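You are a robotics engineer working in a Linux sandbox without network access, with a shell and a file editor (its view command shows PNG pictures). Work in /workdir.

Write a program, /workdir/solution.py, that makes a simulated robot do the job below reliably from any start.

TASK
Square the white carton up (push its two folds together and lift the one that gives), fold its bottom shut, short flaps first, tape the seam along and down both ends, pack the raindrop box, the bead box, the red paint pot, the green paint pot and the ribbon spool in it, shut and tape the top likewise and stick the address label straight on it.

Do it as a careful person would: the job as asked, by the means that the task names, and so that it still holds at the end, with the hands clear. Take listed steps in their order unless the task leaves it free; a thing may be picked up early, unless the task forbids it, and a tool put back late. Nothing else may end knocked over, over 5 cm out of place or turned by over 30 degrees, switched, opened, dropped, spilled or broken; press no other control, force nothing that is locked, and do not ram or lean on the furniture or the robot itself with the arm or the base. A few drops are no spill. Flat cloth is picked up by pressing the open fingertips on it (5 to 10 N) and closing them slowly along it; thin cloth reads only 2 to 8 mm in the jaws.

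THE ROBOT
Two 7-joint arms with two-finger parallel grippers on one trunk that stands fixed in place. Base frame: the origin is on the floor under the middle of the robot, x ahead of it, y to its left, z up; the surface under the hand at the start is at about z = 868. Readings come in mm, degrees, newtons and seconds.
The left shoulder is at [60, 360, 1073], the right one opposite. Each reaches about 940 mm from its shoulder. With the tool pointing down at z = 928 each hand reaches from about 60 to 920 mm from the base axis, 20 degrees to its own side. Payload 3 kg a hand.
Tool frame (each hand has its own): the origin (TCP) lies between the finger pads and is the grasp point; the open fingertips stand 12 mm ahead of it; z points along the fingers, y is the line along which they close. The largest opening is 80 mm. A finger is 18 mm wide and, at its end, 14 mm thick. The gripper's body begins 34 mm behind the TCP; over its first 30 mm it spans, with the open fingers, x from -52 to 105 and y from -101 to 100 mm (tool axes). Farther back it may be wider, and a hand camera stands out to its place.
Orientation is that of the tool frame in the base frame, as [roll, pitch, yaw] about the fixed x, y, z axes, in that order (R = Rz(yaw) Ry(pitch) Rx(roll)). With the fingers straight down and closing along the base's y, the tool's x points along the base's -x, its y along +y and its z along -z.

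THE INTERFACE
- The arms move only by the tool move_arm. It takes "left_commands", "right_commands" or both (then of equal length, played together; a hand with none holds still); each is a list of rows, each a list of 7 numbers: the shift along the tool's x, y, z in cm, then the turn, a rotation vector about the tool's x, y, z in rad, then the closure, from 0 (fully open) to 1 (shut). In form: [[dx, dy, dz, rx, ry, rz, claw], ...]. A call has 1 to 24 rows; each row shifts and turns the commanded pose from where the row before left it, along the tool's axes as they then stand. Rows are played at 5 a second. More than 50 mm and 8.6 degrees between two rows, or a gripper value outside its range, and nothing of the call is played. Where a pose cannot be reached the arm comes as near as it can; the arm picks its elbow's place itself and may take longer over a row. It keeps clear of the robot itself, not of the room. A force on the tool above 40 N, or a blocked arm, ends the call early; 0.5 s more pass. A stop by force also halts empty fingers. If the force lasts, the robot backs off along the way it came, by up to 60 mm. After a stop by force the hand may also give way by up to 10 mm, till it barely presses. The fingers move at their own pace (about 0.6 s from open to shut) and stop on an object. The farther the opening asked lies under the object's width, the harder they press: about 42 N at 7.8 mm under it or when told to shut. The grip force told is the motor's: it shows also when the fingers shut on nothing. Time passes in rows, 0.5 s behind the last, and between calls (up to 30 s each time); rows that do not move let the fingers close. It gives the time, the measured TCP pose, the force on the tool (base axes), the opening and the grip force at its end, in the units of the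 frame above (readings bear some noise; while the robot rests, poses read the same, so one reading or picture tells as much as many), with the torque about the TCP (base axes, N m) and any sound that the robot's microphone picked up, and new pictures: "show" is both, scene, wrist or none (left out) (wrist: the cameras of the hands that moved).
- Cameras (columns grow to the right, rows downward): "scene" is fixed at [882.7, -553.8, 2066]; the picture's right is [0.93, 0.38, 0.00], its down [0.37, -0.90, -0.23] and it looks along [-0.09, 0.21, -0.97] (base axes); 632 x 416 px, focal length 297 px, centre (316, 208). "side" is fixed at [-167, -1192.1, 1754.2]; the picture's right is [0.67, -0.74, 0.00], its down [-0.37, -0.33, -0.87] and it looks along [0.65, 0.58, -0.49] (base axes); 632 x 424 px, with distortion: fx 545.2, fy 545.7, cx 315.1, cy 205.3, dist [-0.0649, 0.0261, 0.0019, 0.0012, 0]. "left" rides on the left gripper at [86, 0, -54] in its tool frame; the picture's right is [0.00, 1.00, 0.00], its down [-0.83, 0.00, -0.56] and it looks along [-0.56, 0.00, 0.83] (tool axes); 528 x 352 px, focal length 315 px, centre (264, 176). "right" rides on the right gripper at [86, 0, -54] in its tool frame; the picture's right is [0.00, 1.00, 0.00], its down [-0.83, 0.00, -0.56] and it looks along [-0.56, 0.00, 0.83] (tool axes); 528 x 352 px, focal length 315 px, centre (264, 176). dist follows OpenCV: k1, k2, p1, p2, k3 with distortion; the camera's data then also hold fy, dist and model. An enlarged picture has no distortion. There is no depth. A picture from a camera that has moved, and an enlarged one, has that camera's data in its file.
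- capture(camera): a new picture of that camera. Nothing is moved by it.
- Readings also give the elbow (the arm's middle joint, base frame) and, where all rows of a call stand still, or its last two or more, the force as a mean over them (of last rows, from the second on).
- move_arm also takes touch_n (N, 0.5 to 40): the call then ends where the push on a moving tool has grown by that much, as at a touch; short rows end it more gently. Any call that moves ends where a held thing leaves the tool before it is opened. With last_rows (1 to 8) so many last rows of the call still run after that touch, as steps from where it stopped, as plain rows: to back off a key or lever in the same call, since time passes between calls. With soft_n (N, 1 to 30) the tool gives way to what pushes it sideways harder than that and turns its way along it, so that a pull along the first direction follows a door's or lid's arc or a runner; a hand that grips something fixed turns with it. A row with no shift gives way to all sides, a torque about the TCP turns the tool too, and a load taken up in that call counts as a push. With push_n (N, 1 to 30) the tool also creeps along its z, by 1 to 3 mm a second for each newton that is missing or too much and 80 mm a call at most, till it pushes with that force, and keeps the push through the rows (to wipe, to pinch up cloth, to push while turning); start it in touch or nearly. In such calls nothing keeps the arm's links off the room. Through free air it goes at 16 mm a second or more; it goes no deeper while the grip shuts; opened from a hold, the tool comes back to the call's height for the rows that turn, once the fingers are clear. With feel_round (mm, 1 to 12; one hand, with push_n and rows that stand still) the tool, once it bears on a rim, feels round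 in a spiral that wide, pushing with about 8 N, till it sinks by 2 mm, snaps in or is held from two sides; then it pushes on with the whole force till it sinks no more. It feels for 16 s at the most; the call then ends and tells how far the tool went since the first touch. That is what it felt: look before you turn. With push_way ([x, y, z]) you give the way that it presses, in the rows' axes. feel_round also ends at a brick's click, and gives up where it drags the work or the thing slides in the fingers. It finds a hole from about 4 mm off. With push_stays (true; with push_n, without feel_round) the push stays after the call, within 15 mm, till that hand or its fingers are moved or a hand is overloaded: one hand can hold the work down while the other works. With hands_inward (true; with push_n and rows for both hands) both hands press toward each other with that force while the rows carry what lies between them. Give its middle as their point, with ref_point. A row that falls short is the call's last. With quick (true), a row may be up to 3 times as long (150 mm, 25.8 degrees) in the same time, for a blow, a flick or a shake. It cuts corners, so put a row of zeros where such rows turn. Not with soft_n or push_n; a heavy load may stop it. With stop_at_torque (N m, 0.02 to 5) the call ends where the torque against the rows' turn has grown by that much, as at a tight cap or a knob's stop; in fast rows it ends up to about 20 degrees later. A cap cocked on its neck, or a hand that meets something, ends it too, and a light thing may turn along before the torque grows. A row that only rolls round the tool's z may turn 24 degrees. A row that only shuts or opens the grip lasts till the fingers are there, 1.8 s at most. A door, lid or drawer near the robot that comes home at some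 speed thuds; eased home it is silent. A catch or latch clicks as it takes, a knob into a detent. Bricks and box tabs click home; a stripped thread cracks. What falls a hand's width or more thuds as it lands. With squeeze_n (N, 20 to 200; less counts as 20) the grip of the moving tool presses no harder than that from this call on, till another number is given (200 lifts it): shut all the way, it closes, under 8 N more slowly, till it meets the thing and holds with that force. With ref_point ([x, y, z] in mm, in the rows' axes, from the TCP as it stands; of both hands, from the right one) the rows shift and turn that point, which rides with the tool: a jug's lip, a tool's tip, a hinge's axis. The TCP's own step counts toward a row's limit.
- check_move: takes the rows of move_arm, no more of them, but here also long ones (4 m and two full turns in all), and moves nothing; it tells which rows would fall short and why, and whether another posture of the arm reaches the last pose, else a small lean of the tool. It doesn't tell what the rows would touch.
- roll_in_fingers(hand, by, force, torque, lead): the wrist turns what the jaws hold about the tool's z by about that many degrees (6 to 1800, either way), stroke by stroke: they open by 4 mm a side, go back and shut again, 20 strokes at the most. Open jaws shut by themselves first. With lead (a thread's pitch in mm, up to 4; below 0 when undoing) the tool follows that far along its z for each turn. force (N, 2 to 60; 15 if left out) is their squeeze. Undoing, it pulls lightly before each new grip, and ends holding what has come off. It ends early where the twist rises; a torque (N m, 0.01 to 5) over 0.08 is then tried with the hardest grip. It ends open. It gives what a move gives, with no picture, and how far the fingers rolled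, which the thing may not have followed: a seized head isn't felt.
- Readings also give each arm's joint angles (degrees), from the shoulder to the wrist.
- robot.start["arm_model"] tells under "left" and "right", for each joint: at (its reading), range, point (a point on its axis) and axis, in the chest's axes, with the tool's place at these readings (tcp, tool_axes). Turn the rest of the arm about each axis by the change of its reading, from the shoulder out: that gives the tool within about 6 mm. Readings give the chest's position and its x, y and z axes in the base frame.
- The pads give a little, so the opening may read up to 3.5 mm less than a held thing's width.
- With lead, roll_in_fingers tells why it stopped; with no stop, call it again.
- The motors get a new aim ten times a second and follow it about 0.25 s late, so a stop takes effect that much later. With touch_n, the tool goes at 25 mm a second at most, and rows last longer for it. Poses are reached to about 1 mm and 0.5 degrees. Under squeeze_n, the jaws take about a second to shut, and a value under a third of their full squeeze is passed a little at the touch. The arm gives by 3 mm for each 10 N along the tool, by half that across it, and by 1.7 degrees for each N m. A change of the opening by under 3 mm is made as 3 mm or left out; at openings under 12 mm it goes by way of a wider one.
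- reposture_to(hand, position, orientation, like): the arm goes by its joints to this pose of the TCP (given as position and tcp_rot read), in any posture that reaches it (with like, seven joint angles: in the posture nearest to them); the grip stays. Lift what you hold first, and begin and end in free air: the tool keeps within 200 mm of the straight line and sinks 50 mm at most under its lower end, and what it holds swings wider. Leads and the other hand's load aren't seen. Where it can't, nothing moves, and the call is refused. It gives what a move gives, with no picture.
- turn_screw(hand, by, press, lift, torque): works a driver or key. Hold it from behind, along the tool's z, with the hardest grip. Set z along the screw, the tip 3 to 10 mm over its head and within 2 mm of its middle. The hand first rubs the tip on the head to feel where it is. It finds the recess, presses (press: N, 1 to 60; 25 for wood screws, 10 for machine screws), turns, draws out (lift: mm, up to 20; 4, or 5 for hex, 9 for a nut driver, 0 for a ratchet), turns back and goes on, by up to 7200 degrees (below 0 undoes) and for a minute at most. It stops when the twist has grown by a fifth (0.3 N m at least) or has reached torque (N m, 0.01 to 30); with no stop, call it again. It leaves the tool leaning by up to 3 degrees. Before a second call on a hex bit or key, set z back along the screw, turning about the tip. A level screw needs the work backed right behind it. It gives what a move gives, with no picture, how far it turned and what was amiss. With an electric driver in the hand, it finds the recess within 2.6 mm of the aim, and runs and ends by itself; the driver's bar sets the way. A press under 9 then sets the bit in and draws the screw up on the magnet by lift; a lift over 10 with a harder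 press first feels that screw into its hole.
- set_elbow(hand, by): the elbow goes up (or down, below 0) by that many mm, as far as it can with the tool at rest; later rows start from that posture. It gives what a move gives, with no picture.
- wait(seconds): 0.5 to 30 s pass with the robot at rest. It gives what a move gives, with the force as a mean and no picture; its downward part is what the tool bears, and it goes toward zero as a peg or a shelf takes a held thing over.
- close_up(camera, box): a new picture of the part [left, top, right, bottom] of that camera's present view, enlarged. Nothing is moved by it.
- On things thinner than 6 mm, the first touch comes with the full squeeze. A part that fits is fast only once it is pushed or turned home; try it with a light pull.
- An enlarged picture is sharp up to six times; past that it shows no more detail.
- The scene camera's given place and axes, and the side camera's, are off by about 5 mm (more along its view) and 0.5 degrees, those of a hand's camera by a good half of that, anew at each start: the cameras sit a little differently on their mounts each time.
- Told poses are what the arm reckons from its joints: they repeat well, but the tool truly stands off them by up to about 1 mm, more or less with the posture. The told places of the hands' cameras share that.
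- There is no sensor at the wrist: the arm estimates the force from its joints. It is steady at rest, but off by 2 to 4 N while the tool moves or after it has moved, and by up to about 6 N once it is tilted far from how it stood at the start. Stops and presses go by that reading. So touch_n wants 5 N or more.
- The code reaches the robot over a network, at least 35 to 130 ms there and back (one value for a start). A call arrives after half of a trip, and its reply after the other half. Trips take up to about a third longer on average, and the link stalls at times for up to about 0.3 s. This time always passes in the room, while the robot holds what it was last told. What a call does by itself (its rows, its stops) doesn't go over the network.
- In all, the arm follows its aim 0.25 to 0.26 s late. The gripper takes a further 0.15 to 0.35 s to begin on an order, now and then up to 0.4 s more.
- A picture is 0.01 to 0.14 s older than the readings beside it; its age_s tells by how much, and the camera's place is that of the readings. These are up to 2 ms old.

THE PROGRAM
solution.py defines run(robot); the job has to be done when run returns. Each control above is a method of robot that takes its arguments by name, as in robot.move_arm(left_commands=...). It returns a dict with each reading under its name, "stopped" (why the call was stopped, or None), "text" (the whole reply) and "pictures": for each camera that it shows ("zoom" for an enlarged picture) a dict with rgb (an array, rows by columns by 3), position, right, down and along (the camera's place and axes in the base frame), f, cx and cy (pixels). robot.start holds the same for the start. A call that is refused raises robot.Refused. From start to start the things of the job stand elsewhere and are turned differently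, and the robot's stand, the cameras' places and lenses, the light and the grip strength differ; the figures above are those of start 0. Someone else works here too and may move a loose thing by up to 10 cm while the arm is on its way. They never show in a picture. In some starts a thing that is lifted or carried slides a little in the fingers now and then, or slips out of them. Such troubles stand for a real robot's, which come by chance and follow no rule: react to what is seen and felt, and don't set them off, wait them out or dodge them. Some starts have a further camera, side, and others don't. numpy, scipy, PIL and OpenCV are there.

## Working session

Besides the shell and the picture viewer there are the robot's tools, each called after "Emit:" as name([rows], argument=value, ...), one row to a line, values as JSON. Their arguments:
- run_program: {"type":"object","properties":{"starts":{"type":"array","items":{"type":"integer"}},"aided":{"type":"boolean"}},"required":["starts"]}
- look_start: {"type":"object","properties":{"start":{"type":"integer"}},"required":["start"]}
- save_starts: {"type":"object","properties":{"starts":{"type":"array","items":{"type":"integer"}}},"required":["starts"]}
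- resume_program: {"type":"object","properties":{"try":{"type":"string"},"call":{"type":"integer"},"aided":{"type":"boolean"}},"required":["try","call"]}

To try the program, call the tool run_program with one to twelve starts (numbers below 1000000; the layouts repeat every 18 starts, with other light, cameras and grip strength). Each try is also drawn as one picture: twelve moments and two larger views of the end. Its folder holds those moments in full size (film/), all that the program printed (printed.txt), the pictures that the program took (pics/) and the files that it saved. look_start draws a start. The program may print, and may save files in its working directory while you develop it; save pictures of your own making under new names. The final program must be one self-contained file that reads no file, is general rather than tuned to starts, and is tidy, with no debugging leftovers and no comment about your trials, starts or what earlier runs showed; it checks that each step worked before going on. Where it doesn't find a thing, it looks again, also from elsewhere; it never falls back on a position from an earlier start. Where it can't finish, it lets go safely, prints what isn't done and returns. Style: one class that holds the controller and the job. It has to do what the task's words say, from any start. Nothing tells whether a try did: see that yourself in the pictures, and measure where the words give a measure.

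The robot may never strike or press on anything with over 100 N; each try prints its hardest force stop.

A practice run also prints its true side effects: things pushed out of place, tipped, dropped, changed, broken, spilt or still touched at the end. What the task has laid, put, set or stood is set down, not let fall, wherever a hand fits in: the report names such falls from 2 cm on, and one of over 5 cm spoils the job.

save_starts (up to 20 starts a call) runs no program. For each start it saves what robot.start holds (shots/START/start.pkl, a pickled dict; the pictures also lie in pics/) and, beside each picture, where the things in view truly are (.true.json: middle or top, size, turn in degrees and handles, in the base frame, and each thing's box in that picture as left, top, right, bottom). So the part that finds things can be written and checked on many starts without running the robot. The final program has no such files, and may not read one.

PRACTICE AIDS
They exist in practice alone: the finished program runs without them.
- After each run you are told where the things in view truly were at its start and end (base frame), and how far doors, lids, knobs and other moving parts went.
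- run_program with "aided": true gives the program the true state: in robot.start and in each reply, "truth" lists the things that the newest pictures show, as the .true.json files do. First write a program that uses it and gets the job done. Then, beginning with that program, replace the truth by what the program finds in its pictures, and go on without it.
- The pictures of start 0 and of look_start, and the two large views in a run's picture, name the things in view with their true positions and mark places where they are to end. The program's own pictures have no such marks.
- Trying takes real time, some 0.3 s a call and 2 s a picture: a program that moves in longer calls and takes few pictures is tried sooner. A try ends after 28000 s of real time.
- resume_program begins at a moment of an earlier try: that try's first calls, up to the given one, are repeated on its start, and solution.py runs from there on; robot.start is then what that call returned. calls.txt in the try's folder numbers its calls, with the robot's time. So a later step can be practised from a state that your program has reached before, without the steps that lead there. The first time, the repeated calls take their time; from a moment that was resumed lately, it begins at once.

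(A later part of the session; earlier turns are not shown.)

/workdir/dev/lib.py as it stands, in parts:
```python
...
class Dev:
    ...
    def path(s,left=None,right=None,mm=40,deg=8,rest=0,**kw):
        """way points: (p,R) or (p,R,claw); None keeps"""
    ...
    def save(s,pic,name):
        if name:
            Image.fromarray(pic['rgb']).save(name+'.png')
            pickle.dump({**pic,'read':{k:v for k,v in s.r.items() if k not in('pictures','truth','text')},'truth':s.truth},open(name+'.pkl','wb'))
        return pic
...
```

Emit:
run_program(starts=[5014,5015,5016,5017,5018,5019,5020,5021,6013,6016,6019,6021])

```text
start 5014: the program ran to its end; ended at 1371 s after 878 calls; force stops 0; side effects: none; picture: runs/111_start5014/film.png
truly, at the start (base frame, mm): white carton middle [648.0, -262.0, 870.0], turned -92.0 degrees; raindrop box middle [709.0, -88.0, 884.0], turned 175.0 degrees; white carton inside top [608.0, -260.0, 971.0], turned -92.0 degrees; bead box middle [573.0, 106.0, 885.0], turned -63.0 degrees; red paint pot middle [564.0, -9.0, 890.0], turned -129.0 degrees; green paint pot middle [482.0, 126.0, 890.0], turned 12.0 degrees; ribbon spool middle [481.0, -62.0, 881.0], turned 162.0 degrees; address label middle [753.0, 78.0, 943.0], turned -62.0 degrees; white carton back bottom flap middle [544.0, -458.0, 881.0], turned to 0.0 degrees (shut 90.0, open 0.0); white carton back wall middle [640.0, -461.0, 881.0], turned to 178.0 degrees (shut 90.0, open 0.0); white carton right bottom flap middle [547.0, -473.0, 873.0], turned to -0.0 degrees (shut 90.0, open 0.0); white carton left bottom flap middle [556.0, -243.0, 877.0], turned to 0.0 degrees (shut 90.0, open 0.0); white carton front bottom flap middle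 [552.0, -258.0, 870.0], turned to 0.0 degrees (shut 90.0, open 0.0); white carton left wall middle [649.0, -247.0, 877.0], turned to 2.0 degrees (shut 90.0, open 0.0); white carton back top flap middle [736.0, -465.0, 881.0], turned to 0.0 degrees (shut 90.0, open 0.0); white carton left top flap middle [741.0, -250.0, 877.0], turned to 0.0 degrees (shut 90.0, open 0.0)
truly, at the end (base frame, mm): white carton middle [550.0, -90.0, 915.0], turned 12.0 degrees; raindrop box middle [585.0, -242.0, 891.0], turned 13.0 degrees; white carton inside top [571.0, -189.0, 876.0], turned 12.0 degrees; bead box middle [558.0, -118.0, 893.0], turned 102.0 degrees; red paint pot middle [597.0, -171.0, 898.0], turned 68.0 degrees; green paint pot middle [545.0, -182.0, 898.0], turned 160.0 degrees; ribbon spool middle [583.0, -228.0, 920.0], turned -143.0 degrees; address label middle [556.0, -142.0, 963.0], turned -77.0 degrees; white carton left top flap middle [507.0, -202.0, 957.0], turned to 89.8 degrees (shut 90.0, open 0.0); white carton back top flap middle [584.0, -239.0, 961.0], turned to 89.7 degrees (shut 90.0, open 0.0); white carton left wall middle [458.0, -213.0, 915.0], turned to 89.4 degrees (shut 90.0, open 0.0); white carton back wall middle [594.0, -289.0, 915.0], turned to 90.6 degrees (shut 90.0, open 0.0); open cardboard box middle [717.0, 528.0, 988.0], turned -87.0 degrees
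truly, parts that move: white carton back bottom flap turns from 90 (shut) to 0 (open) degrees: 0 at the start, -23.9 to 90.2 on the way, 90 at the end; white carton back wall turns from 90 (shut) to 0 (open) degrees: 178 at the start, 75.4 to 178 on the way, 90.6 at the end; white carton right bottom flap turns from 90 (shut) to 0 (open) degrees: -0 at the start, -0.7 to 105.7 on the way, 89.8 at the end; white carton left bottom flap turns from 90 (shut) to 0 (open) degrees: 0 at the start, 0 to 107.4 on the way, 89.8 at the end; white carton front bottom flap turns from 90 (shut) to 0 (open) degrees: 0 at the start, -22.9 to 90.2 on the way, 90 at the end; white carton left wall turns from 90 (shut) to 0 (open) degrees: 2 at the start, 2 to 104.6 on the way, 89.4 at the end; white carton back top flap turns from 90 (shut) to 0 (open) degrees: 0 at the start, -17.1 to 90.2 on the way, 89.7 at the end; white carton left top flap turns from 90 (shut) to 0 (open) degrees: 0 at the start, 0 to 103.2 on the way, 89.8 at the end
The carton is packed, taped and labelled.

start 5015: the program ran to its end; ended at 1587 s after 1015 calls; force stops 0; side effects: none; picture: runs/111_start5015/film.png
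truly, at the start (base frame, mm): white carton middle [660.0, -130.0, 870.0], turned -90.0 degrees; raindrop box middle [707.0, 53.0, 884.0], turned -52.0 degrees; white carton inside top [620.0, -130.0, 971.0], turned -90.0 degrees; bead box middle [682.0, 155.0, 885.0], turned -31.0 degrees; red paint pot middle [522.0, 42.0, 890.0], turned -38.0 degrees; green paint pot middle [527.0, 277.0, 890.0], turned 173.0 degrees; ribbon spool middle [711.0, 240.0, 881.0], turned -138.0 degrees; address label middle [808.0, 100.0, 943.0], turned -90.0 degrees; white carton back wall middle [660.0, -330.0, 881.0], turned to 178.0 degrees (shut 90.0, open 0.0); white carton back bottom flap middle [564.0, -330.0, 881.0], turned to 0.0 degrees (shut 90.0, open 0.0); label feeder middle [831.0, 100.0, 905.0], turned -90.0 degrees; white carton right wall middle [660.0, -345.0, 873.0], turned to 2.0 degrees (shut 90.0, open 0.0); white carton right bottom flap middle [567.0, -345.0, 873.0], turned to -0.0 degrees (shut 90.0, open 0.0); white carton back top flap middle [756.0, -330.0, 881.0], turned to 0.0 degrees (shut 90.0, open 0.0); white carton right top flap middle [752.0, -345.0, 873.0], turned to -0.0 degrees (shut 90.0, open 0.0); white carton front bottom flap middle [564.0, -130.0, 870.0], turned to 0.0 degrees (shut 90.0, open 0.0)
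truly, at the end (base frame, mm): white carton middle [599.0, -30.0, 915.0], turned 11.0 degrees; raindrop box middle [629.0, -185.0, 891.0], turned -169.0 degrees; white carton inside top [618.0, -130.0, 876.0], turned 11.0 degrees; bead box middle [604.0, -56.0, 893.0], turned -79.0 degrees; red paint pot middle [638.0, -116.0, 898.0], turned -54.0 degrees; green paint pot middle [590.0, -122.0, 898.0], turned -41.0 degrees; ribbon spool middle [625.0, -169.0, 920.0], turned 152.0 degrees; address label middle [607.0, -80.0, 963.0], turned -79.0 degrees
truly, parts that move: white carton back wall turns from 90 (shut) to 0 (open) degrees: 178 at the start, 75.1 to 178 on the way, 90 at the end; white carton back bottom flap turns from 90 (shut) to 0 (open) degrees: 0 at the start, -24.4 to 90.2 on the way, 90 at the end; white carton right wall turns from 90 (shut) to 0 (open) degrees: 2 at the start, 2 to 104.9 on the way, 90 at the end; white carton right bottom flap turns from 90 (shut) to 0 (open) degrees: -0 at the start, -0 to 107.7 on the way, 89.8 at the end; white carton back top flap turns from 90 (shut) to 0 (open) degrees: 0 at the start, -16.9 to 90.2 on the way, 89.7 at the end; white carton right top flap turns from 90 (shut) to 0 (open) degrees: -0 at the start, -0 to 103.2 on the way, 89.8 at the end; white carton front bottom flap turns from 90 (shut) to 0 (open) degrees: 0 at the start, -23.7 to 90.2 on the way, 90 at the end; white carton left bottom flap turns from 90 (shut) to 0 (open) degrees: 0 at the start, 0 to 107.3 on the way, 89.8 at the end
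Setback: the red paint pot slipped out
Setback: the red paint pot slipped out
Setback: the tape gun has slipped in the jaws
Setback: stopped in row 12 (right hand): the held thing left the tool; the commanded pose is now the measured one
The carton is packed, taped and labelled.

start 5016: the program ran to its end; ended at 1437 s after 914 calls; force stops 0; side effects: none; picture: runs/111_start5016/film.png
truly, at the start (base frame, mm): white carton middle [722.0, -260.0, 870.0], turned -100.0 degrees; raindrop box middle [717.0, 5.0, 884.0], turned 70.0 degrees; white carton inside top [683.0, -253.0, 971.0], turned -100.0 degrees; bead box middle [696.0, 186.0, 885.0], turned -41.0 degrees; red paint pot middle [579.0, -47.0, 890.0], turned -54.0 degrees; green paint pot middle [734.0, -83.0, 890.0], turned 150.0 degrees; ribbon spool middle [729.0, 99.0, 881.0], turned 3.0 degrees; address label middle [870.0, 48.0, 943.0], turned -79.0 degrees; white carton left bottom flap middle [633.0, -229.0, 877.0], turned to 0.0 degrees (shut 90.0, open 0.0); white carton front bottom flap middle [627.0, -243.0, 870.0], turned to 0.0 degrees (shut 90.0, open 0.0); white carton back bottom flap middle [593.0, -440.0, 881.0], turned to 0.0 degrees (shut 90.0, open 0.0); label feeder middle [892.0, 52.0, 905.0], turned -79.0 degrees; white carton right bottom flap middle [595.0, -456.0, 873.0], turned to -0.0 degrees (shut 90.0, open 0.0); white carton left wall middle [725.0, -245.0, 877.0], turned to 2.0 degrees (shut 90.0, open 0.0); white carton back wall middle [688.0, -457.0, 881.0], turned to 178.0 degrees (shut 90.0, open 0.0); white carton left top flap middle [816.0, -260.0, 877.0], turned to 0.0 degrees (shut 90.0, open 0.0)
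truly, at the end (base frame, mm): white carton middle [611.0, -66.0, 915.0], turned 8.0 degrees; raindrop box middle [636.0, -222.0, 891.0], turned -173.0 degrees; white carton inside top [625.0, -167.0, 876.0], turned 8.0 degrees; bead box middle [618.0, -95.0, 893.0], turned -82.0 degrees; red paint pot middle [651.0, -153.0, 898.0], turned 19.0 degrees; green paint pot middle [602.0, -160.0, 898.0], turned -107.0 degrees; ribbon spool middle [634.0, -207.0, 920.0], turned -30.0 degrees; address label middle [623.0, -116.0, 963.0], turned -82.0 degrees; white carton left top flap middle [561.0, -174.0, 957.0], turned to 89.8 degrees (shut 90.0, open 0.0)
truly, parts that move: white carton left bottom flap turns from 90 (shut) to 0 (open) degrees: 0 at the start, 0 to 107.5 on the way, 89.8 at the end; white carton front bottom flap turns from 90 (shut) to 0 (open) degrees: 0 at the start, -23.5 to 90.2 on the way, 90 at the end; white carton back bottom flap turns from 90 (shut) to 0 (open) degrees: 0 at the start, -24.4 to 90.2 on the way, 90 at the end; white carton right bottom flap turns from 90 (shut) to 0 (open) degrees: -0 at the start, -0 to 106.6 on the way, 89.8 at the end; white carton left wall turns from 90 (shut) to 0 (open) degrees: 2 at the start, 2 to 104.6 on the way, 88.4 at the end; white carton back wall turns from 90 (shut) to 0 (open) degrees: 178 at the start, 75.4 to 178 on the way, 91.6 at the end; white carton left top flap turns from 90 (shut) to 0 (open) degrees: 0 at the start, 0 to 103.1 on the way, 89.8 at the end; third bench drawer slides from 0 (shut) to 360 (open) mm: 0 at the start, 0 to 0 on the way, 0 at the end
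The carton is packed, taped and labelled.

start 5017: the program ran to its end; ended at 1336 s after 866 calls; force stops 0; side effects: none; picture: runs/111_start5017/film.png
truly, at the start (base frame, mm): white carton middle [660.0, -80.0, 870.0], turned -90.0 degrees; raindrop box middle [681.0, 88.0, 884.0], turned 57.0 degrees; white carton inside top [620.0, -80.0, 971.0], turned -90.0 degrees; bead box middle [653.0, 230.0, 885.0], turned -104.0 degrees; red paint pot middle [560.0, 86.0, 890.0], turned 61.0 degrees; green paint pot middle [641.0, 294.0, 890.0], turned 172.0 degrees; ribbon spool middle [526.0, 324.0, 881.0], turned 68.0 degrees; address label middle [808.0, 150.0, 943.0], turned -90.0 degrees; white carton left bottom flap middle [568.0, -65.0, 877.0], turned to 0.0 degrees (shut 90.0, open 0.0); white carton front bottom flap middle [564.0, -80.0, 870.0], turned to 0.0 degrees (shut 90.0, open 0.0); white carton left wall middle [660.0, -65.0, 877.0], turned to 2.0 degrees (shut 90.0, open 0.0); white carton back bottom flap middle [564.0, -280.0, 881.0], turned to 0.0 degrees (shut 90.0, open 0.0); white carton right bottom flap middle [568.0, -295.0, 873.0], turned to -0.0 degrees (shut 90.0, open 0.0); label feeder middle [831.0, 150.0, 905.0], turned -90.0 degrees; white carton back wall middle [660.0, -280.0, 881.0], turned to 178.0 degrees (shut 90.0, open 0.0); white carton right wall middle [660.0, -295.0, 873.0], turned to 2.0 degrees (shut 90.0, open 0.0)
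truly, at the end (base frame, mm): white carton middle [603.0, 22.0, 915.0], turned 12.0 degrees; raindrop box middle [638.0, -134.0, 891.0], turned 11.0 degrees; white carton inside top [623.0, -78.0, 876.0], turned 12.0 degrees; bead box middle [613.0, -7.0, 893.0], turned 101.0 degrees; red paint pot middle [651.0, -62.0, 898.0], turned 117.0 degrees; green paint pot middle [600.0, -73.0, 898.0], turned -41.0 degrees; ribbon spool middle [635.0, -117.0, 920.0], turned -10.0 degrees; address label middle [612.0, -29.0, 963.0], turned -78.0 degrees
truly, parts that move: white carton left bottom flap turns from 90 (shut) to 0 (open) degrees: 0 at the start, 0 to 106.8 on the way, 89.8 at the end; white carton front bottom flap turns from 90 (shut) to 0 (open) degrees: 0 at the start, -23.4 to 90.2 on the way, 90 at the end; white carton left wall turns from 90 (shut) to 0 (open) degrees: 2 at the start, 2 to 104.5 on the way, 88.3 at the end; white carton back bottom flap turns from 90 (shut) to 0 (open) degrees: 0 at the start, -24.4 to 90.2 on the way, 90 at the end; white carton right bottom flap turns from 90 (shut) to 0 (open) degrees: -0 at the start, -0 to 106.2 on the way, 89.8 at the end; white carton back wall turns from 90 (shut) to 0 (open) degrees: 178 at the start, 75.5 to 178 on the way, 91.7 at the end; white carton right wall turns from 90 (shut) to 0 (open) degrees: 2 at the start, 2 to 104.5 on the way, 88.3 at the end; white carton left top flap turns from 90 (shut) to 0 (open) degrees: 0 at the start, 0 to 103.1 on the way, 89.8 at the end
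The carton is packed, taped and labelled.

start 5018: the program ran to its end; ended at 1388 s after 884 calls; force stops 0; side effects: none; picture: runs/111_start5018/film.png
truly, at the start (base frame, mm): white carton middle [587.0, -229.0, 870.0], turned -91.0 degrees; raindrop box middle [644.0, -29.0, 884.0], turned -102.0 degrees; white carton inside top [547.0, -228.0, 971.0], turned -91.0 degrees; bead box middle [668.0, 90.0, 885.0], turned -113.0 degrees; red paint pot middle [536.0, -44.0, 890.0], turned -139.0 degrees; green paint pot middle [614.0, 173.0, 890.0], turned 144.0 degrees; ribbon spool middle [482.0, 42.0, 881.0], turned 22.0 degrees; address label middle [786.0, -31.0, 943.0], turned -118.0 degrees; white carton back wall middle [583.0, -429.0, 881.0], turned to 178.0 degrees (shut 90.0, open 0.0); white carton back bottom flap middle [486.0, -427.0, 881.0], turned to 0.0 degrees (shut 90.0, open 0.0); white carton right wall middle [582.0, -444.0, 873.0], turned to 2.0 degrees (shut 90.0, open 0.0); white carton right bottom flap middle [490.0, -442.0, 873.0], turned to -0.0 degrees (shut 90.0, open 0.0); white carton back top flap middle [679.0, -431.0, 881.0], turned to 0.0 degrees (shut 90.0, open 0.0); white carton right top flap middle [675.0, -446.0, 873.0], turned to -0.0 degrees (shut 90.0, open 0.0); white carton left wall middle [587.0, -214.0, 877.0], turned to 2.0 degrees (shut 90.0, open 0.0); white carton front bottom flap middle [490.0, -227.0, 870.0], turned to 0.0 degrees (shut 90.0, open 0.0)
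truly, at the end (base frame, mm): white carton middle [546.0, -99.0, 915.0], turned 12.0 degrees; raindrop box middle [580.0, -253.0, 891.0], turned 12.0 degrees; white carton inside top [568.0, -198.0, 876.0], turned 12.0 degrees; bead box middle [552.0, -127.0, 893.0], turned 103.0 degrees; red paint pot middle [589.0, -186.0, 898.0], turned -79.0 degrees; green paint pot middle [538.0, -193.0, 898.0], turned -69.0 degrees; ribbon spool middle [576.0, -237.0, 920.0], turned -1.0 degrees; address label middle [551.0, -149.0, 963.0], turned -77.0 degrees; white carton left top flap middle [504.0, -212.0, 957.0], turned to 89.8 degrees (shut 90.0, open 0.0); white carton back top flap middle [579.0, -248.0, 961.0], turned to 89.7 degrees (shut 90.0, open 0.0); white carton left wall middle [454.0, -223.0, 915.0], turned to 89.9 degrees (shut 90.0, open 0.0); white carton back wall middle [590.0, -298.0, 915.0], turned to 90.1 degrees (shut 90.0, open 0.0); open cardboard box middle [717.0, 528.0, 988.0], turned -87.0 degrees
truly, parts that move: white carton back wall turns from 90 (shut) to 0 (open) degrees: 178 at the start, 75.4 to 178 on the way, 90.1 at the end; white carton back bottom flap turns from 90 (shut) to 0 (open) degrees: 0 at the start, -24.4 to 90.2 on the way, 90 at the end; white carton right wall turns from 90 (shut) to 0 (open) degrees: 2 at the start, 2 to 104.6 on the way, 89.9 at the end; white carton right bottom flap turns from 90 (shut) to 0 (open) degrees: -0 at the start, -0.4 to 107.3 on the way, 89.8 at the end; white carton back top flap turns from 90 (shut) to 0 (open) degrees: 0 at the start, -17.1 to 90.2 on the way, 89.7 at the end; white carton right top flap turns from 90 (shut) to 0 (open) degrees: -0 at the start, -0 to 103.2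 on the way, 89.8 at the end; white carton left wall turns from 90 (shut) to 0 (open) degrees: 2 at the start, 2 to 104.6 on the way, 89.9 at the end; white carton front bottom flap turns from 90 (shut) to 0 (open) degrees: 0 at the start, -23.1 to 90.2 on the way, 90 at the end
Setback: the label is not seen on the carton
Not done: stick the label on

start 5019: the program ran to its end; ended at 1439 s after 927 calls; force stops 0; side effects: none; picture: runs/111_start5019/film.png
truly, at the start (base frame, mm): white carton middle [659.0, -176.0, 870.0], turned -90.0 degrees; raindrop box middle [560.0, 39.0, 884.0], turned -80.0 degrees; white carton inside top [619.0, -176.0, 971.0], turned -90.0 degrees; bead box middle [550.0, 170.0, 885.0], turned -34.0 degrees; red paint pot middle [541.0, 258.0, 890.0], turned 60.0 degrees; green paint pot middle [674.0, 215.0, 890.0], turned 97.0 degrees; ribbon spool middle [746.0, 258.0, 881.0], turned 1.0 degrees; address label middle [772.0, 88.0, 943.0], turned -104.0 degrees; white carton left bottom flap middle [566.0, -161.0, 877.0], turned to 0.0 degrees (shut 90.0, open 0.0); white carton left wall middle [659.0, -161.0, 877.0], turned to 2.0 degrees (shut 90.0, open 0.0); white carton front bottom flap middle [563.0, -176.0, 870.0], turned to 0.0 degrees (shut 90.0, open 0.0); white carton left top flap middle [751.0, -160.0, 877.0], turned to 0.0 degrees (shut 90.0, open 0.0); white carton front top flap middle [755.0, -175.0, 870.0], turned to 0.0 degrees (shut 90.0, open 0.0); white carton back bottom flap middle [563.0, -376.0, 881.0], turned to 0.0 degrees (shut 90.0, open 0.0); white carton back wall middle [660.0, -376.0, 881.0], turned to 178.0 degrees (shut 90.0, open 0.0); white carton right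 bottom flap middle [567.0, -391.0, 873.0], turned to -0.0 degrees (shut 90.0, open 0.0)
truly, at the end (base frame, mm): white carton middle [598.0, -26.0, 915.0], turned 10.0 degrees; raindrop box middle [626.0, -181.0, 891.0], turned -171.0 degrees; white carton inside top [615.0, -126.0, 876.0], turned 10.0 degrees; bead box middle [605.0, -54.0, 893.0], turned 99.0 degrees; red paint pot middle [641.0, -110.0, 898.0], turned 113.0 degrees; green paint pot middle [592.0, -119.0, 898.0], turned -110.0 degrees; ribbon spool middle [624.0, -163.0, 920.0], turned -9.0 degrees; address label middle [602.0, -77.0, 963.0], turned -81.0 degrees
truly, parts that move: white carton left bottom flap turns from 90 (shut) to 0 (open) degrees: 0 at the start, -0.6 to 107.1 on the way, 89.8 at the end; white carton left wall turns from 90 (shut) to 0 (open) degrees: 2 at the start, 2 to 100.8 on the way, 88.2 at the end; white carton front bottom flap turns from 90 (shut) to 0 (open) degrees: 0 at the start, -21.3 to 90.2 on the way, 90 at the end; white carton left top flap turns from 90 (shut) to 0 (open) degrees: 0 at the start, 0 to 103.2 on the way, 89.8 at the end; white carton front top flap turns from 90 (shut) to 0 (open) degrees: 0 at the start, -17.5 to 90.2 on the way, 90 at the end; white carton back bottom flap turns from 90 (shut) to 0 (open) degrees: 0 at the start, -22.2 to 90.2 on the way, 90 at the end; white carton back wall turns from 90 (shut) to 0 (open) degrees: 178 at the start, 79.2 to 178 on the way, 91.8 at the end; white carton right bottom flap turns from 90 (shut) to 0 (open) degrees: -0 at the start, -1.2 to 106.4 on the way, 89.8 at the end
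Setback: stopped in row 9 (right hand): the held thing left the tool; the commanded pose is now the measured one
Setback: the green paint pot slipped out
Setback: the ribbon spool slipped out
The carton is packed, taped and labelled.

start 5020: the program ran to its end; ended at 1451 s after 909 calls; force stops 0; side effects: none; picture: runs/111_start5020/film.png
truly, at the start (base frame, mm): white carton middle [659.0, -290.0, 870.0], turned -108.0 degrees; raindrop box middle [674.0, 168.0, 884.0], turned -52.0 degrees; white carton inside top [622.0, -278.0, 971.0], turned -108.0 degrees; bead box middle [566.0, 32.0, 885.0], turned 126.0 degrees; red paint pot middle [486.0, -194.0, 890.0], turned -109.0 degrees; green paint pot middle [567.0, -48.0, 890.0], turned -76.0 degrees; ribbon spool middle [653.0, -52.0, 881.0], turned -156.0 degrees; address label middle [805.0, -76.0, 943.0], turned -84.0 degrees; white carton back bottom flap middle [506.0, -451.0, 881.0], turned to 0.0 degrees (shut 90.0, open 0.0); white carton left bottom flap middle [576.0, -247.0, 877.0], turned to 0.0 degrees (shut 90.0, open 0.0); white carton front bottom flap middle [568.0, -260.0, 870.0], turned to 0.0 degrees (shut 90.0, open 0.0); white carton right bottom flap middle [505.0, -466.0, 873.0], turned to -0.0 degrees (shut 90.0, open 0.0); white carton back wall middle [598.0, -480.0, 881.0], turned to 178.0 degrees (shut 90.0, open 0.0); white carton left wall middle [664.0, -276.0, 877.0], turned to 2.0 degrees (shut 90.0, open 0.0); white carton right wall middle [593.0, -495.0, 873.0], turned to 2.0 degrees (shut 90.0, open 0.0); label feeder middle [828.0, -74.0, 905.0], turned -84.0 degrees
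truly, at the end (base frame, mm): white carton middle [482.0, -164.0, 915.0], turned 17.0 degrees; raindrop box middle [535.0, -312.0, 891.0], turned -162.0 degrees; white carton inside top [512.0, -261.0, 876.0], turned 17.0 degrees; bead box middle [495.0, -189.0, 893.0], turned -72.0 degrees; red paint pot middle [539.0, -240.0, 898.0], turned -45.0 degrees; green paint pot middle [492.0, -255.0, 897.0], turned 48.0 degrees; ribbon spool middle [530.0, -297.0, 920.0], turned 121.0 degrees; address label middle [494.0, -211.0, 963.0], turned -73.0 degrees; white carton left top flap middle [452.0, -279.0, 957.0], turned to 89.8 degrees (shut 90.0, open 0.0); white carton back top flap middle [533.0, -308.0, 961.0], turned to 89.7 degrees (shut 90.0, open 0.0); white carton left wall middle [404.0, -296.0, 915.0], turned to 88.2 degrees (shut 90.0, open 0.0); white carton back wall middle [549.0, -357.0, 915.0], turned to 91.8 degrees (shut 90.0, open 0.0); white carton front top flap middle [497.0, -213.0, 961.0], turned to 90.0 degrees (shut 90.0, open 0.0); white carton right top flap middle [579.0, -242.0, 957.0], turned to 89.8 degrees (shut 90.0, open 0.0); white carton left bottom flap middle [452.0, -279.0, 873.0], turned to 89.8 degrees (shut 90.0, open 0.0); open cardboard box middle [717.0, 478.0, 988.0], turned -87.0 degrees
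truly, parts that move: white carton back bottom flap turns from 90 (shut) to 0 (open) degrees: 0 at the start, -22.3 to 90.2 on the way, 90 at the end; white carton left bottom flap turns from 90 (shut) to 0 (open) degrees: 0 at the start, -0.5 to 107.6 on the way, 89.8 at the end; white carton front bottom flap turns from 90 (shut) to 0 (open) degrees: 0 at the start, -22.1 to 90.2 on the way, 90 at the end; white carton right bottom flap turns from 90 (shut) to 0 (open) degrees: -0 at the start, -1.5 to 106.4 on the way, 89.8 at the end; white carton back wall turns from 90 (shut) to 0 (open) degrees: 178 at the start, 76.4 to 178 on the way, 91.8 at the end; white carton left wall turns from 90 (shut) to 0 (open) degrees: 2 at the start, 2 to 103.6 on the way, 88.2 at the end; white carton right wall turns from 90 (shut) to 0 (open) degrees: 2 at the start, 2 to 103.6 on the way, 88.2 at the end; third bench drawer slides from 0 (shut) to 360 (open) mm: 0 at the start, 0 to 0 on the way, 0 at the end
The carton is packed, taped and labelled.

start 5021: the program ran to its end; ended at 1322 s after 847 calls; force stops 1, the hardest at 40 N; side effects: none; picture: runs/111_start5021/film.png
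truly, at the start (base frame, mm): white carton middle [610.0, -80.0, 870.0], turned -90.0 degrees; raindrop box middle [645.0, 97.0, 884.0], turned 3.0 degrees; white carton inside top [570.0, -80.0, 971.0], turned -90.0 degrees; bead box middle [632.0, 287.0, 885.0], turned 33.0 degrees; red paint pot middle [499.0, 150.0, 890.0], turned -123.0 degrees; green paint pot middle [492.0, 313.0, 890.0], turned 19.0 degrees; ribbon spool middle [479.0, 242.0, 881.0], turned -117.0 degrees; address label middle [758.0, 150.0, 943.0], turned -90.0 degrees; white carton back wall middle [610.0, -280.0, 881.0], turned to 178.0 degrees (shut 90.0, open 0.0); white carton left wall middle [610.0, -65.0, 877.0], turned to 2.0 degrees (shut 90.0, open 0.0); white carton back bottom flap middle [514.0, -280.0, 881.0], turned to 0.0 degrees (shut 90.0, open 0.0); white carton right wall middle [610.0, -295.0, 873.0], turned to 2.0 degrees (shut 90.0, open 0.0); white carton left bottom flap middle [518.0, -65.0, 877.0], turned to 0.0 degrees (shut 90.0, open 0.0); white carton back top flap middle [706.0, -280.0, 881.0], turned to 0.0 degrees (shut 90.0, open 0.0); white carton front bottom flap middle [514.0, -80.0, 870.0], turned to 0.0 degrees (shut 90.0, open 0.0); white carton right bottom flap middle [518.0, -295.0, 873.0], turned to -0.0 degrees (shut 90.0, open 0.0)
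truly, at the end (base frame, mm): white carton middle [550.0, 13.0, 915.0], turned 16.0 degrees; raindrop box middle [597.0, -139.0, 891.0], turned 16.0 degrees; white carton inside top [579.0, -84.0, 876.0], turned 16.0 degrees; bead box middle [560.0, -14.0, 893.0], turned 106.0 degrees; red paint pot middle [603.0, -66.0, 898.0], turned -24.0 degrees; green paint pot middle [554.0, -82.0, 898.0], turned 121.0 degrees; ribbon spool middle [592.0, -123.0, 920.0], turned 169.0 degrees; address label middle [566.0, -37.0, 963.0], turned -74.0 degrees; red tape gun middle [620.0, -518.0, 897.0], turned 11.0 degrees
truly, parts that move: white carton back wall turns from 90 (shut) to 0 (open) degrees: 178 at the start, 75.6 to 178 on the way, 90.6 at the end; white carton left wall turns from 90 (shut) to 0 (open) degrees: 2 at the start, 2 to 104.4 on the way, 89.4 at the end; white carton back bottom flap turns from 90 (shut) to 0 (open) degrees: 0 at the start, -24.4 to 90.2 on the way, 90 at the end; white carton right wall turns from 90 (shut) to 0 (open) degrees: 2 at the start, 2 to 104.4 on the way, 89.4 at the end; white carton left bottom flap turns from 90 (shut) to 0 (open) degrees: 0 at the start, 0 to 107 on the way, 89.8 at the end; white carton back top flap turns from 90 (shut) to 0 (open) degrees: 0 at the start, -16.9 to 90.2 on the way, 89.7 at the end; white carton front bottom flap turns from 90 (shut) to 0 (open) degrees: 0 at the start, -24 to 90.2 on the way, 90 at the end; white carton right bottom flap turns from 90 (shut) to 0 (open) degrees: -0 at the start, -0 to 106.4 on the way, 89.8 at the end
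The carton is packed, taped and labelled.

start 6013: the program ran to its end; ended at 1422 s after 921 calls; force stops 0; side effects: none; picture: runs/111_start6013/film.png
truly, at the start (base frame, mm): raindrop box middle [635.0, 225.0, 884.0], turned -89.0 degrees; white carton inside top [571.0, -238.0, 971.0], turned -89.0 degrees; bead box middle [565.0, 88.0, 885.0], turned 86.0 degrees; red paint pot middle [813.0, -143.0, 890.0], turned -177.0 degrees; green paint pot middle [663.0, 37.0, 890.0], turned 67.0 degrees; ribbon spool middle [628.0, -52.0, 881.0], turned -79.0 degrees; address label middle [765.0, 21.0, 943.0], turned -98.0 degrees; white carton left bottom flap middle [518.0, -224.0, 877.0], turned to 0.0 degrees (shut 90.0, open 0.0); white carton front bottom flap middle [514.0, -239.0, 870.0], turned to 0.0 degrees (shut 90.0, open 0.0); white carton left wall middle [610.0, -222.0, 877.0], turned to 2.0 degrees (shut 90.0, open 0.0); white carton back bottom flap middle [518.0, -439.0, 881.0], turned to 0.0 degrees (shut 90.0, open 0.0); white carton right bottom flap middle [522.0, -454.0, 873.0], turned to -0.0 degrees (shut 90.0, open 0.0); white carton back wall middle [615.0, -437.0, 881.0], turned to 178.0 degrees (shut 90.0, open 0.0); white carton left top flap middle [702.0, -220.0, 877.0], turned to 0.0 degrees (shut 90.0, open 0.0); label feeder middle [787.0, 18.0, 905.0], turned -98.0 degrees; white carton front top flap middle [707.0, -235.0, 870.0], turned to 0.0 degrees (shut 90.0, open 0.0)
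truly, at the end (base frame, mm): white carton middle [550.0, -96.0, 915.0], turned 13.0 degrees; white carton inside top [573.0, -196.0, 876.0], turned 13.0 degrees; bead box middle [556.0, -127.0, 893.0], turned -77.0 degrees; red paint pot middle [596.0, -179.0, 898.0], turned -69.0 degrees; green paint pot middle [544.0, -192.0, 898.0], turned 25.0 degrees; ribbon spool middle [582.0, -238.0, 920.0], turned -125.0 degrees; address label middle [562.0, -147.0, 963.0], turned -77.0 degrees; white carton left top flap middle [509.0, -210.0, 957.0], turned to 89.8 degrees (shut 90.0, open 0.0); white carton back top flap middle [585.0, -246.0, 961.0], turned to 89.7 degrees (shut 90.0, open 0.0); white carton left wall middle [459.0, -222.0, 915.0], turned to 89.8 degrees (shut 90.0, open 0.0); white carton back wall middle [596.0, -295.0, 915.0], turned to 90.2 degrees (shut 90.0, open 0.0); open cardboard box middle [717.0, 528.0, 988.0], turned -87.0 degrees; red tape gun middle [609.0, -628.0, 897.0], turned 13.0 degrees
truly, parts that move: white carton left bottom flap turns from 90 (shut) to 0 (open) degrees: 0 at the start, 0 to 108.5 on the way, 89.8 at the end; white carton front bottom flap turns from 90 (shut) to 0 (open) degrees: 0 at the start, -23.7 to 90.2 on the way, 90 at the end; white carton left wall turns from 90 (shut) to 0 (open) degrees: 2 at the start, 2 to 105.4 on the way, 89.8 at the end; white carton back bottom flap turns from 90 (shut) to 0 (open) degrees: 0 at the start, -24.1 to 90.2 on the way, 90 at the end; white carton right bottom flap turns from 90 (shut) to 0 (open) degrees: -0 at the start, -0 to 106.5 on the way, 89.8 at the end; white carton back wall turns from 90 (shut) to 0 (open) degrees: 178 at the start, 74.6 to 178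 on the way, 90.2 at the end; white carton left top flap turns from 90 (shut) to 0 (open) degrees: 0 at the start, 0 to 103.1 on the way, 89.8 at the end; white carton front top flap turns from 90 (shut) to 0 (open) degrees: 0 at the start, -16.7 to 90.2 on the way, 90 at the end
Setback: the tape gun has slipped in the jaws
The carton is packed, taped and labelled.

start 6016: the program ran to its end; ended at 1496 s after 909 calls; force stops 0; side effects: none; picture: runs/111_start6016/film.png
truly, at the start (base frame, mm): white carton middle [543.0, -219.0, 870.0], turned -70.0 degrees; raindrop box middle [488.0, 1.0, 884.0], turned 112.0 degrees; white carton inside top [506.0, -233.0, 971.0], turned -70.0 degrees; bead box middle [730.0, 78.0, 885.0], turned -44.0 degrees; red paint pot middle [597.0, -11.0, 890.0], turned 131.0 degrees; green paint pot middle [773.0, -174.0, 890.0], turned -84.0 degrees; ribbon spool middle [619.0, 100.0, 881.0], turned -98.0 degrees; address label middle [754.0, -50.0, 943.0], turned -90.0 degrees; white carton left bottom flap middle [452.0, -237.0, 877.0], turned to 0.0 degrees (shut 90.0, open 0.0); white carton front bottom flap middle [453.0, -253.0, 870.0], turned to 0.0 degrees (shut 90.0, open 0.0); white carton back bottom flap middle [523.0, -440.0, 881.0], turned to 0.0 degrees (shut 90.0, open 0.0); white carton left wall middle [538.0, -205.0, 877.0], turned to 2.0 degrees (shut 90.0, open 0.0); white carton right bottom flap middle [532.0, -453.0, 873.0], turned to -0.0 degrees (shut 90.0, open 0.0); white carton back wall middle [613.0, -407.0, 881.0], turned to 178.0 degrees (shut 90.0, open 0.0); white carton left top flap middle [625.0, -173.0, 877.0], turned to 0.0 degrees (shut 90.0, open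 0.0); white carton front top flap middle [634.0, -186.0, 870.0], turned to 0.0 degrees (shut 90.0, open 0.0)
truly, at the end (base frame, mm): white carton middle [520.0, -151.0, 915.0], turned 12.0 degrees; raindrop box middle [550.0, -300.0, 891.0], turned -167.0 degrees; white carton inside top [542.0, -250.0, 876.0], turned 12.0 degrees; bead box middle [525.0, -179.0, 893.0], turned 102.0 degrees; red paint pot middle [564.0, -233.0, 898.0], turned -121.0 degrees; green paint pot middle [511.0, -245.0, 898.0], turned -26.0 degrees; ribbon spool middle [549.0, -290.0, 920.0], turned -176.0 degrees; address label middle [527.0, -204.0, 963.0], turned -77.0 degrees; white carton left top flap middle [477.0, -264.0, 957.0], turned to 89.8 degrees (shut 90.0, open 0.0); white carton back top flap middle [554.0, -300.0, 961.0], turned to 89.7 degrees (shut 90.0, open 0.0); white carton left wall middle [428.0, -275.0, 915.0], turned to 89.6 degrees (shut 90.0, open 0.0); white carton back wall middle [564.0, -349.0, 915.0], turned to 90.4 degrees (shut 90.0, open 0.0); white carton front top flap middle [531.0, -200.0, 961.0], turned to 90.0 degrees (shut 90.0, open 0.0); open cardboard box middle [717.0, 478.0, 988.0], turned -87.0 degrees; white carton left bottom flap middle [477.0, -264.0, 873.0], turned to 89.8 degrees (shut 90.0, open 0.0); white carton right top flap middle [607.0, -236.0, 957.0], turned to 89.8 degrees (shut 90.0, open 0.0)
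truly, parts that move: white carton left bottom flap turns from 90 (shut) to 0 (open) degrees: 0 at the start, 0 to 106.9 on the way, 89.8 at the end; white carton front bottom flap turns from 90 (shut) to 0 (open) degrees: 0 at the start, -23.4 to 90.2 on the way, 90 at the end; white carton back bottom flap turns from 90 (shut) to 0 (open) degrees: 0 at the start, -23.8 to 90.2 on the way, 90 at the end; white carton left wall turns from 90 (shut) to 0 (open) degrees: 2 at the start, 2 to 104.4 on the way, 89.6 at the end; white carton right bottom flap turns from 90 (shut) to 0 (open) degrees: -0 at the start, -0.7 to 106.5 on the way, 89.8 at the end; white carton back wall turns from 90 (shut) to 0 (open) degrees: 178 at the start, 75.6 to 178 on the way, 90.4 at the end; white carton left top flap turns from 90 (shut) to 0 (open) degrees: 0 at the start, 0 to 103.2 on the way, 89.8 at the end; white carton front top flap turns from 90 (shut) to 0 (open) degrees: 0 at the start, -16.9 to 90.2 on the way, 90 at the end
The carton is packed, taped and labelled.

start 6019: the program ran to its end; ended at 1414 s after 884 calls; force stops 0; side effects: none; picture: runs/111_start6019/film.png
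truly, at the start (base frame, mm): raindrop box middle [650.0, 55.0, 884.0], turned -87.0 degrees; white carton inside top [620.0, -130.0, 971.0], turned -90.0 degrees; bead box middle [719.0, 172.0, 885.0], turned 91.0 degrees; red paint pot middle [608.0, 285.0, 890.0], turned 54.0 degrees; green paint pot middle [545.0, 125.0, 890.0], turned -90.0 degrees; ribbon spool middle [645.0, 167.0, 881.0], turned -178.0 degrees; address label middle [808.0, 100.0, 943.0], turned -90.0 degrees; white carton back bottom flap middle [564.0, -330.0, 881.0], turned to 0.0 degrees (shut 90.0, open 0.0); white carton back wall middle [660.0, -330.0, 881.0], turned to 178.0 degrees (shut 90.0, open 0.0); white carton right bottom flap middle [568.0, -345.0, 873.0], turned to -0.0 degrees (shut 90.0, open 0.0); white carton right wall middle [660.0, -345.0, 873.0], turned to 2.0 degrees (shut 90.0, open 0.0); white carton left bottom flap middle [568.0, -115.0, 877.0], turned to 0.0 degrees (shut 90.0, open 0.0); white carton front bottom flap middle [564.0, -130.0, 870.0], turned to 0.0 degrees (shut 90.0, open 0.0); white carton back top flap middle [756.0, -330.0, 881.0], turned to 0.0 degrees (shut 90.0, open 0.0); white carton left wall middle [660.0, -115.0, 877.0], turned to 2.0 degrees (shut 90.0, open 0.0); white carton right top flap middle [752.0, -345.0, 873.0], turned to -0.0 degrees (shut 90.0, open 0.0)
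truly, at the end (base frame, mm): white carton middle [606.0, -23.0, 915.0], turned 10.0 degrees; raindrop box middle [635.0, -182.0, 891.0], turned -171.0 degrees; white carton inside top [623.0, -124.0, 876.0], turned 10.0 degrees; bead box middle [601.0, -63.0, 892.0], turned -78.0 degrees; red paint pot middle [662.0, -116.0, 898.0], turned 105.0 degrees; green paint pot middle [617.0, -123.0, 897.0], turned 55.0 degrees; ribbon spool middle [670.0, -54.0, 899.0], turned -73.0 degrees; address label middle [617.0, -75.0, 963.0], turned -80.0 degrees
truly, parts that move: white carton back bottom flap turns from 90 (shut) to 0 (open) degrees: 0 at the start, -22.2 to 90.2 on the way, 90 at the end; white carton back wall turns from 90 (shut) to 0 (open) degrees: 178 at the start, 76.7 to 178 on the way, 91.8 at the end; white carton right bottom flap turns from 90 (shut) to 0 (open) degrees: -0 at the start, -0.2 to 106 on the way, 89.8 at the end; white carton right wall turns from 90 (shut) to 0 (open) degrees: 2 at the start, 2 to 103.3 on the way, 88.2 at the end; white carton left bottom flap turns from 90 (shut) to 0 (open) degrees: 0 at the start, 0 to 107.3 on the way, 89.8 at the end; white carton front bottom flap turns from 90 (shut) to 0 (open) degrees: 0 at the start, -22.7 to 90.2 on the way, 90 at the end; white carton back top flap turns from 90 (shut) to 0 (open) degrees: 0 at the start, -17.8 to 90.2 on the way, 89.7 at the end; white carton left wall turns from 90 (shut) to 0 (open) degrees: 2 at the start, 2 to 103.3 on the way, 88.2 at the end
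Setback: stopped in row 13 (right hand): the held thing left the tool; the commanded pose is now the measured one
The carton is packed, taped and labelled.

start 6021: the program ran to its end; ended at 1468 s after 934 calls; force stops 0; side effects: none; picture: runs/111_start6021/film.png
truly, at the start (base frame, mm): white carton middle [725.0, -197.0, 870.0], turned -104.0 degrees; raindrop box middle [730.0, 9.0, 884.0], turned 17.0 degrees; white carton inside top [687.0, -187.0, 971.0], turned -104.0 degrees; bead box middle [701.0, 164.0, 885.0], turned -5.0 degrees; red paint pot middle [647.0, 241.0, 890.0], turned 9.0 degrees; green paint pot middle [520.0, 59.0, 890.0], turned 46.0 degrees; ribbon spool middle [606.0, 117.0, 881.0], turned -147.0 degrees; address label middle [871.0, -29.0, 943.0], turned -88.0 degrees; white carton back bottom flap middle [582.0, -366.0, 881.0], turned to 0.0 degrees (shut 90.0, open 0.0); white carton right bottom flap middle [582.0, -382.0, 873.0], turned to -0.0 degrees (shut 90.0, open 0.0); white carton back wall middle [676.0, -390.0, 881.0], turned to 178.0 degrees (shut 90.0, open 0.0); white carton right wall middle [672.0, -405.0, 873.0], turned to 2.0 degrees (shut 90.0, open 0.0); white carton front bottom flap middle [632.0, -173.0, 870.0], turned to 0.0 degrees (shut 90.0, open 0.0); white carton left bottom flap middle [640.0, -159.0, 877.0], turned to 0.0 degrees (shut 90.0, open 0.0); white carton left wall middle [729.0, -182.0, 877.0], turned to 2.0 degrees (shut 90.0, open 0.0); white carton back top flap middle [769.0, -414.0, 881.0], turned to 0.0 degrees (shut 90.0, open 0.0)
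truly, at the end (base frame, mm): white carton middle [574.0, -97.0, 915.0], turned 9.0 degrees; raindrop box middle [601.0, -255.0, 891.0], turned 9.0 degrees; white carton inside top [590.0, -197.0, 876.0], turned 9.0 degrees; bead box middle [581.0, -125.0, 893.0], turned 99.0 degrees; red paint pot middle [616.0, -182.0, 898.0], turned 64.0 degrees; green paint pot middle [566.0, -191.0, 898.0], turned -100.0 degrees; ribbon spool middle [598.0, -236.0, 920.0], turned 132.0 degrees; address label middle [582.0, -148.0, 963.0], turned -81.0 degrees; white carton left top flap middle [526.0, -207.0, 957.0], turned to 89.8 degrees (shut 90.0, open 0.0); white carton back top flap middle [602.0, -247.0, 961.0], turned to 89.7 degrees (shut 90.0, open 0.0); white carton left wall middle [477.0, -216.0, 915.0], turned to 88.9 degrees (shut 90.0, open 0.0); white carton back wall middle [610.0, -297.0, 915.0], turned to 91.1 degrees (shut 90.0, open 0.0)
truly, parts that move: white carton back bottom flap turns from 90 (shut) to 0 (open) degrees: 0 at the start, -24.6 to 90.2 on the way, 90 at the end; white carton right bottom flap turns from 90 (shut) to 0 (open) degrees: -0 at the start, -0.5 to 106.4 on the way, 89.8 at the end; white carton back wall turns from 90 (shut) to 0 (open) degrees: 178 at the start, 76 to 178 on the way, 91.1 at the end; white carton right wall turns from 90 (shut) to 0 (open) degrees: 2 at the start, 2 to 104 on the way, 88.9 at the end; white carton front bottom flap turns from 90 (shut) to 0 (open) degrees: 0 at the start, -23 to 90.2 on the way, 90 at the end; white carton left bottom flap turns from 90 (shut) to 0 (open) degrees: 0 at the start, 0 to 106.9 on the way, 89.8 at the end; white carton left wall turns from 90 (shut) to 0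 (open) degrees: 2 at the start, 2 to 104 on the way, 88.9 at the end; white carton back top flap turns from 90 (shut) to 0 (open) degrees: 0 at the start, -17.4 to 90.2 on the way, 89.7 at the end
The carton is packed, taped and labelled.
```

```bash
cd /workdir/dev; cp ../solution.py bak/solution_111.py; python3 chk.py 111
```

```text
(no output)
```

View /workdir/pics/s.png

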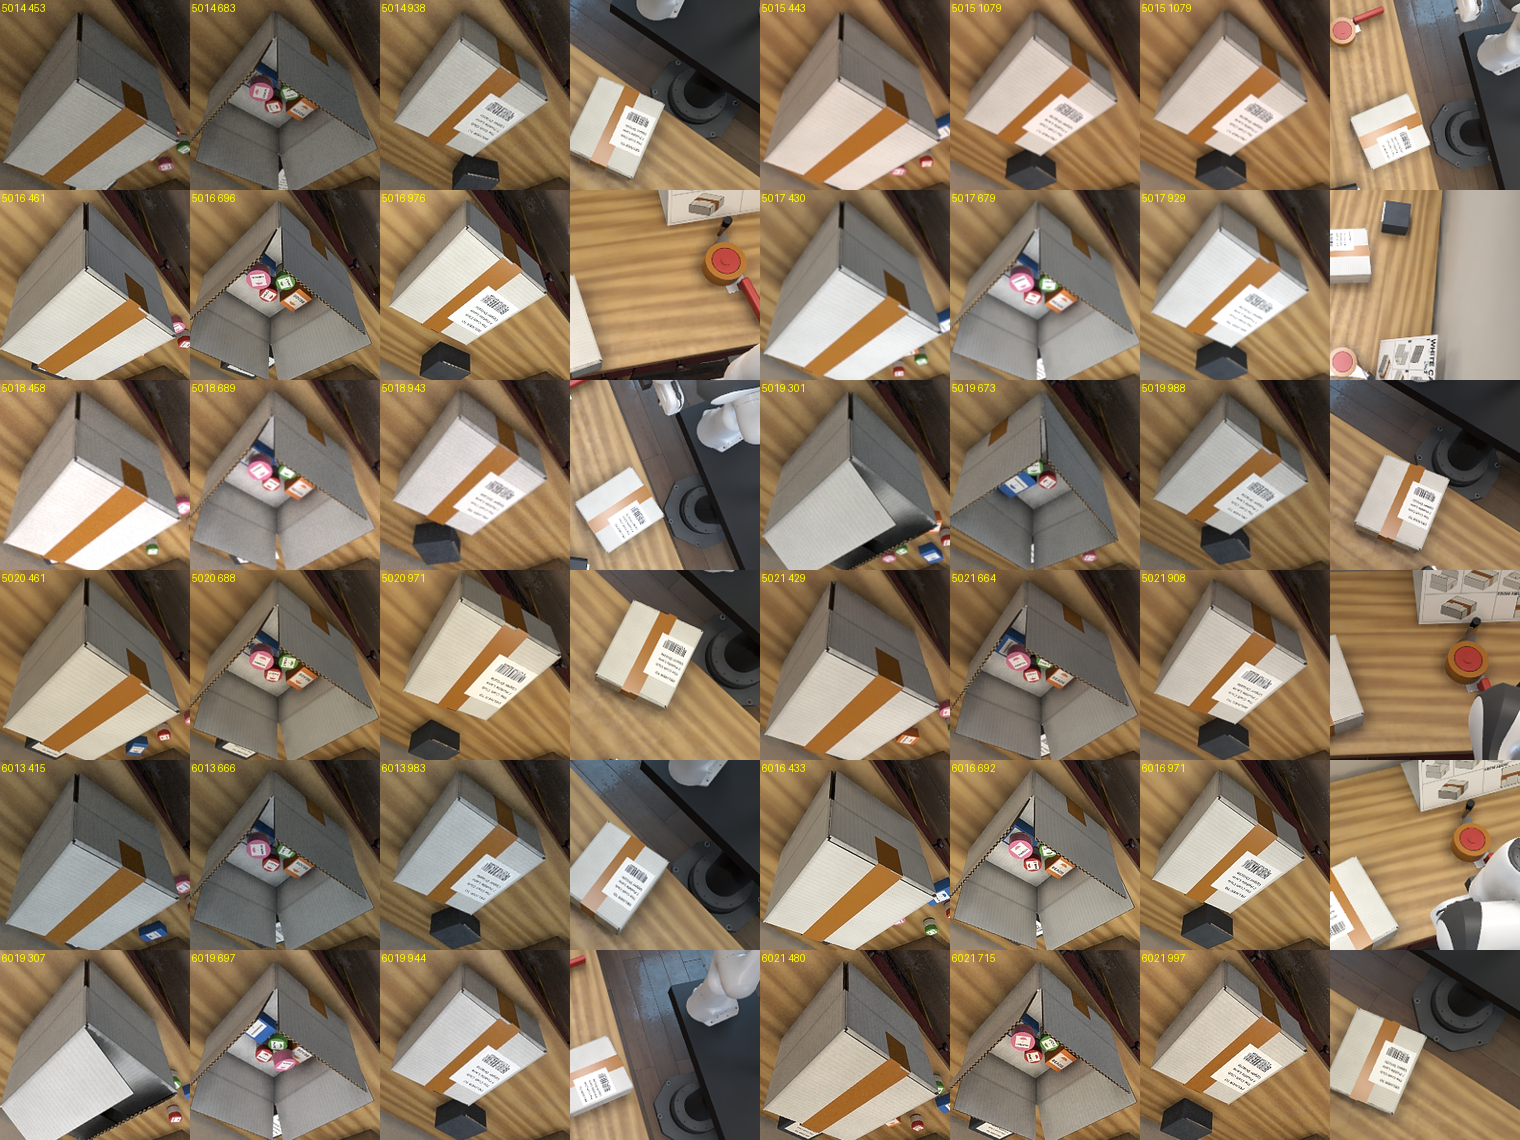

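```bash
cd /workdir; python3 - <<'EOF'
import glob,os
from PIL import Image,ImageDraw
def P(r): return sorted((int(os.path.basename(f).split('_')[0]),f) for f in glob.glob(f'runs/111_start{r}/pics/*.png'))
a=[f for n,f in P(6019) if 600<n<=668]; print([os.path.basename(f) for f in a])
fs=a[-6:]+[P(5020)[-1][1],P(5018)[-2][1],P(5018)[-1][1]]
W=Image.new('RGB',(528*3,352*3))
for i,f in enumerate(fs):
    im=Image.open(f).convert('RGB'); ImageDraw.Draw(im).text((4,4),f[14:],fill=(255,255,0)); W.paste(im,(528*(i%3),352*(i//3)))
W.save('pics/s.png')
EOF
```

```text
['619_left.png', '623_left.png', '638_left.png', '642_left.png', '662_left.png', '668_left.png']
```

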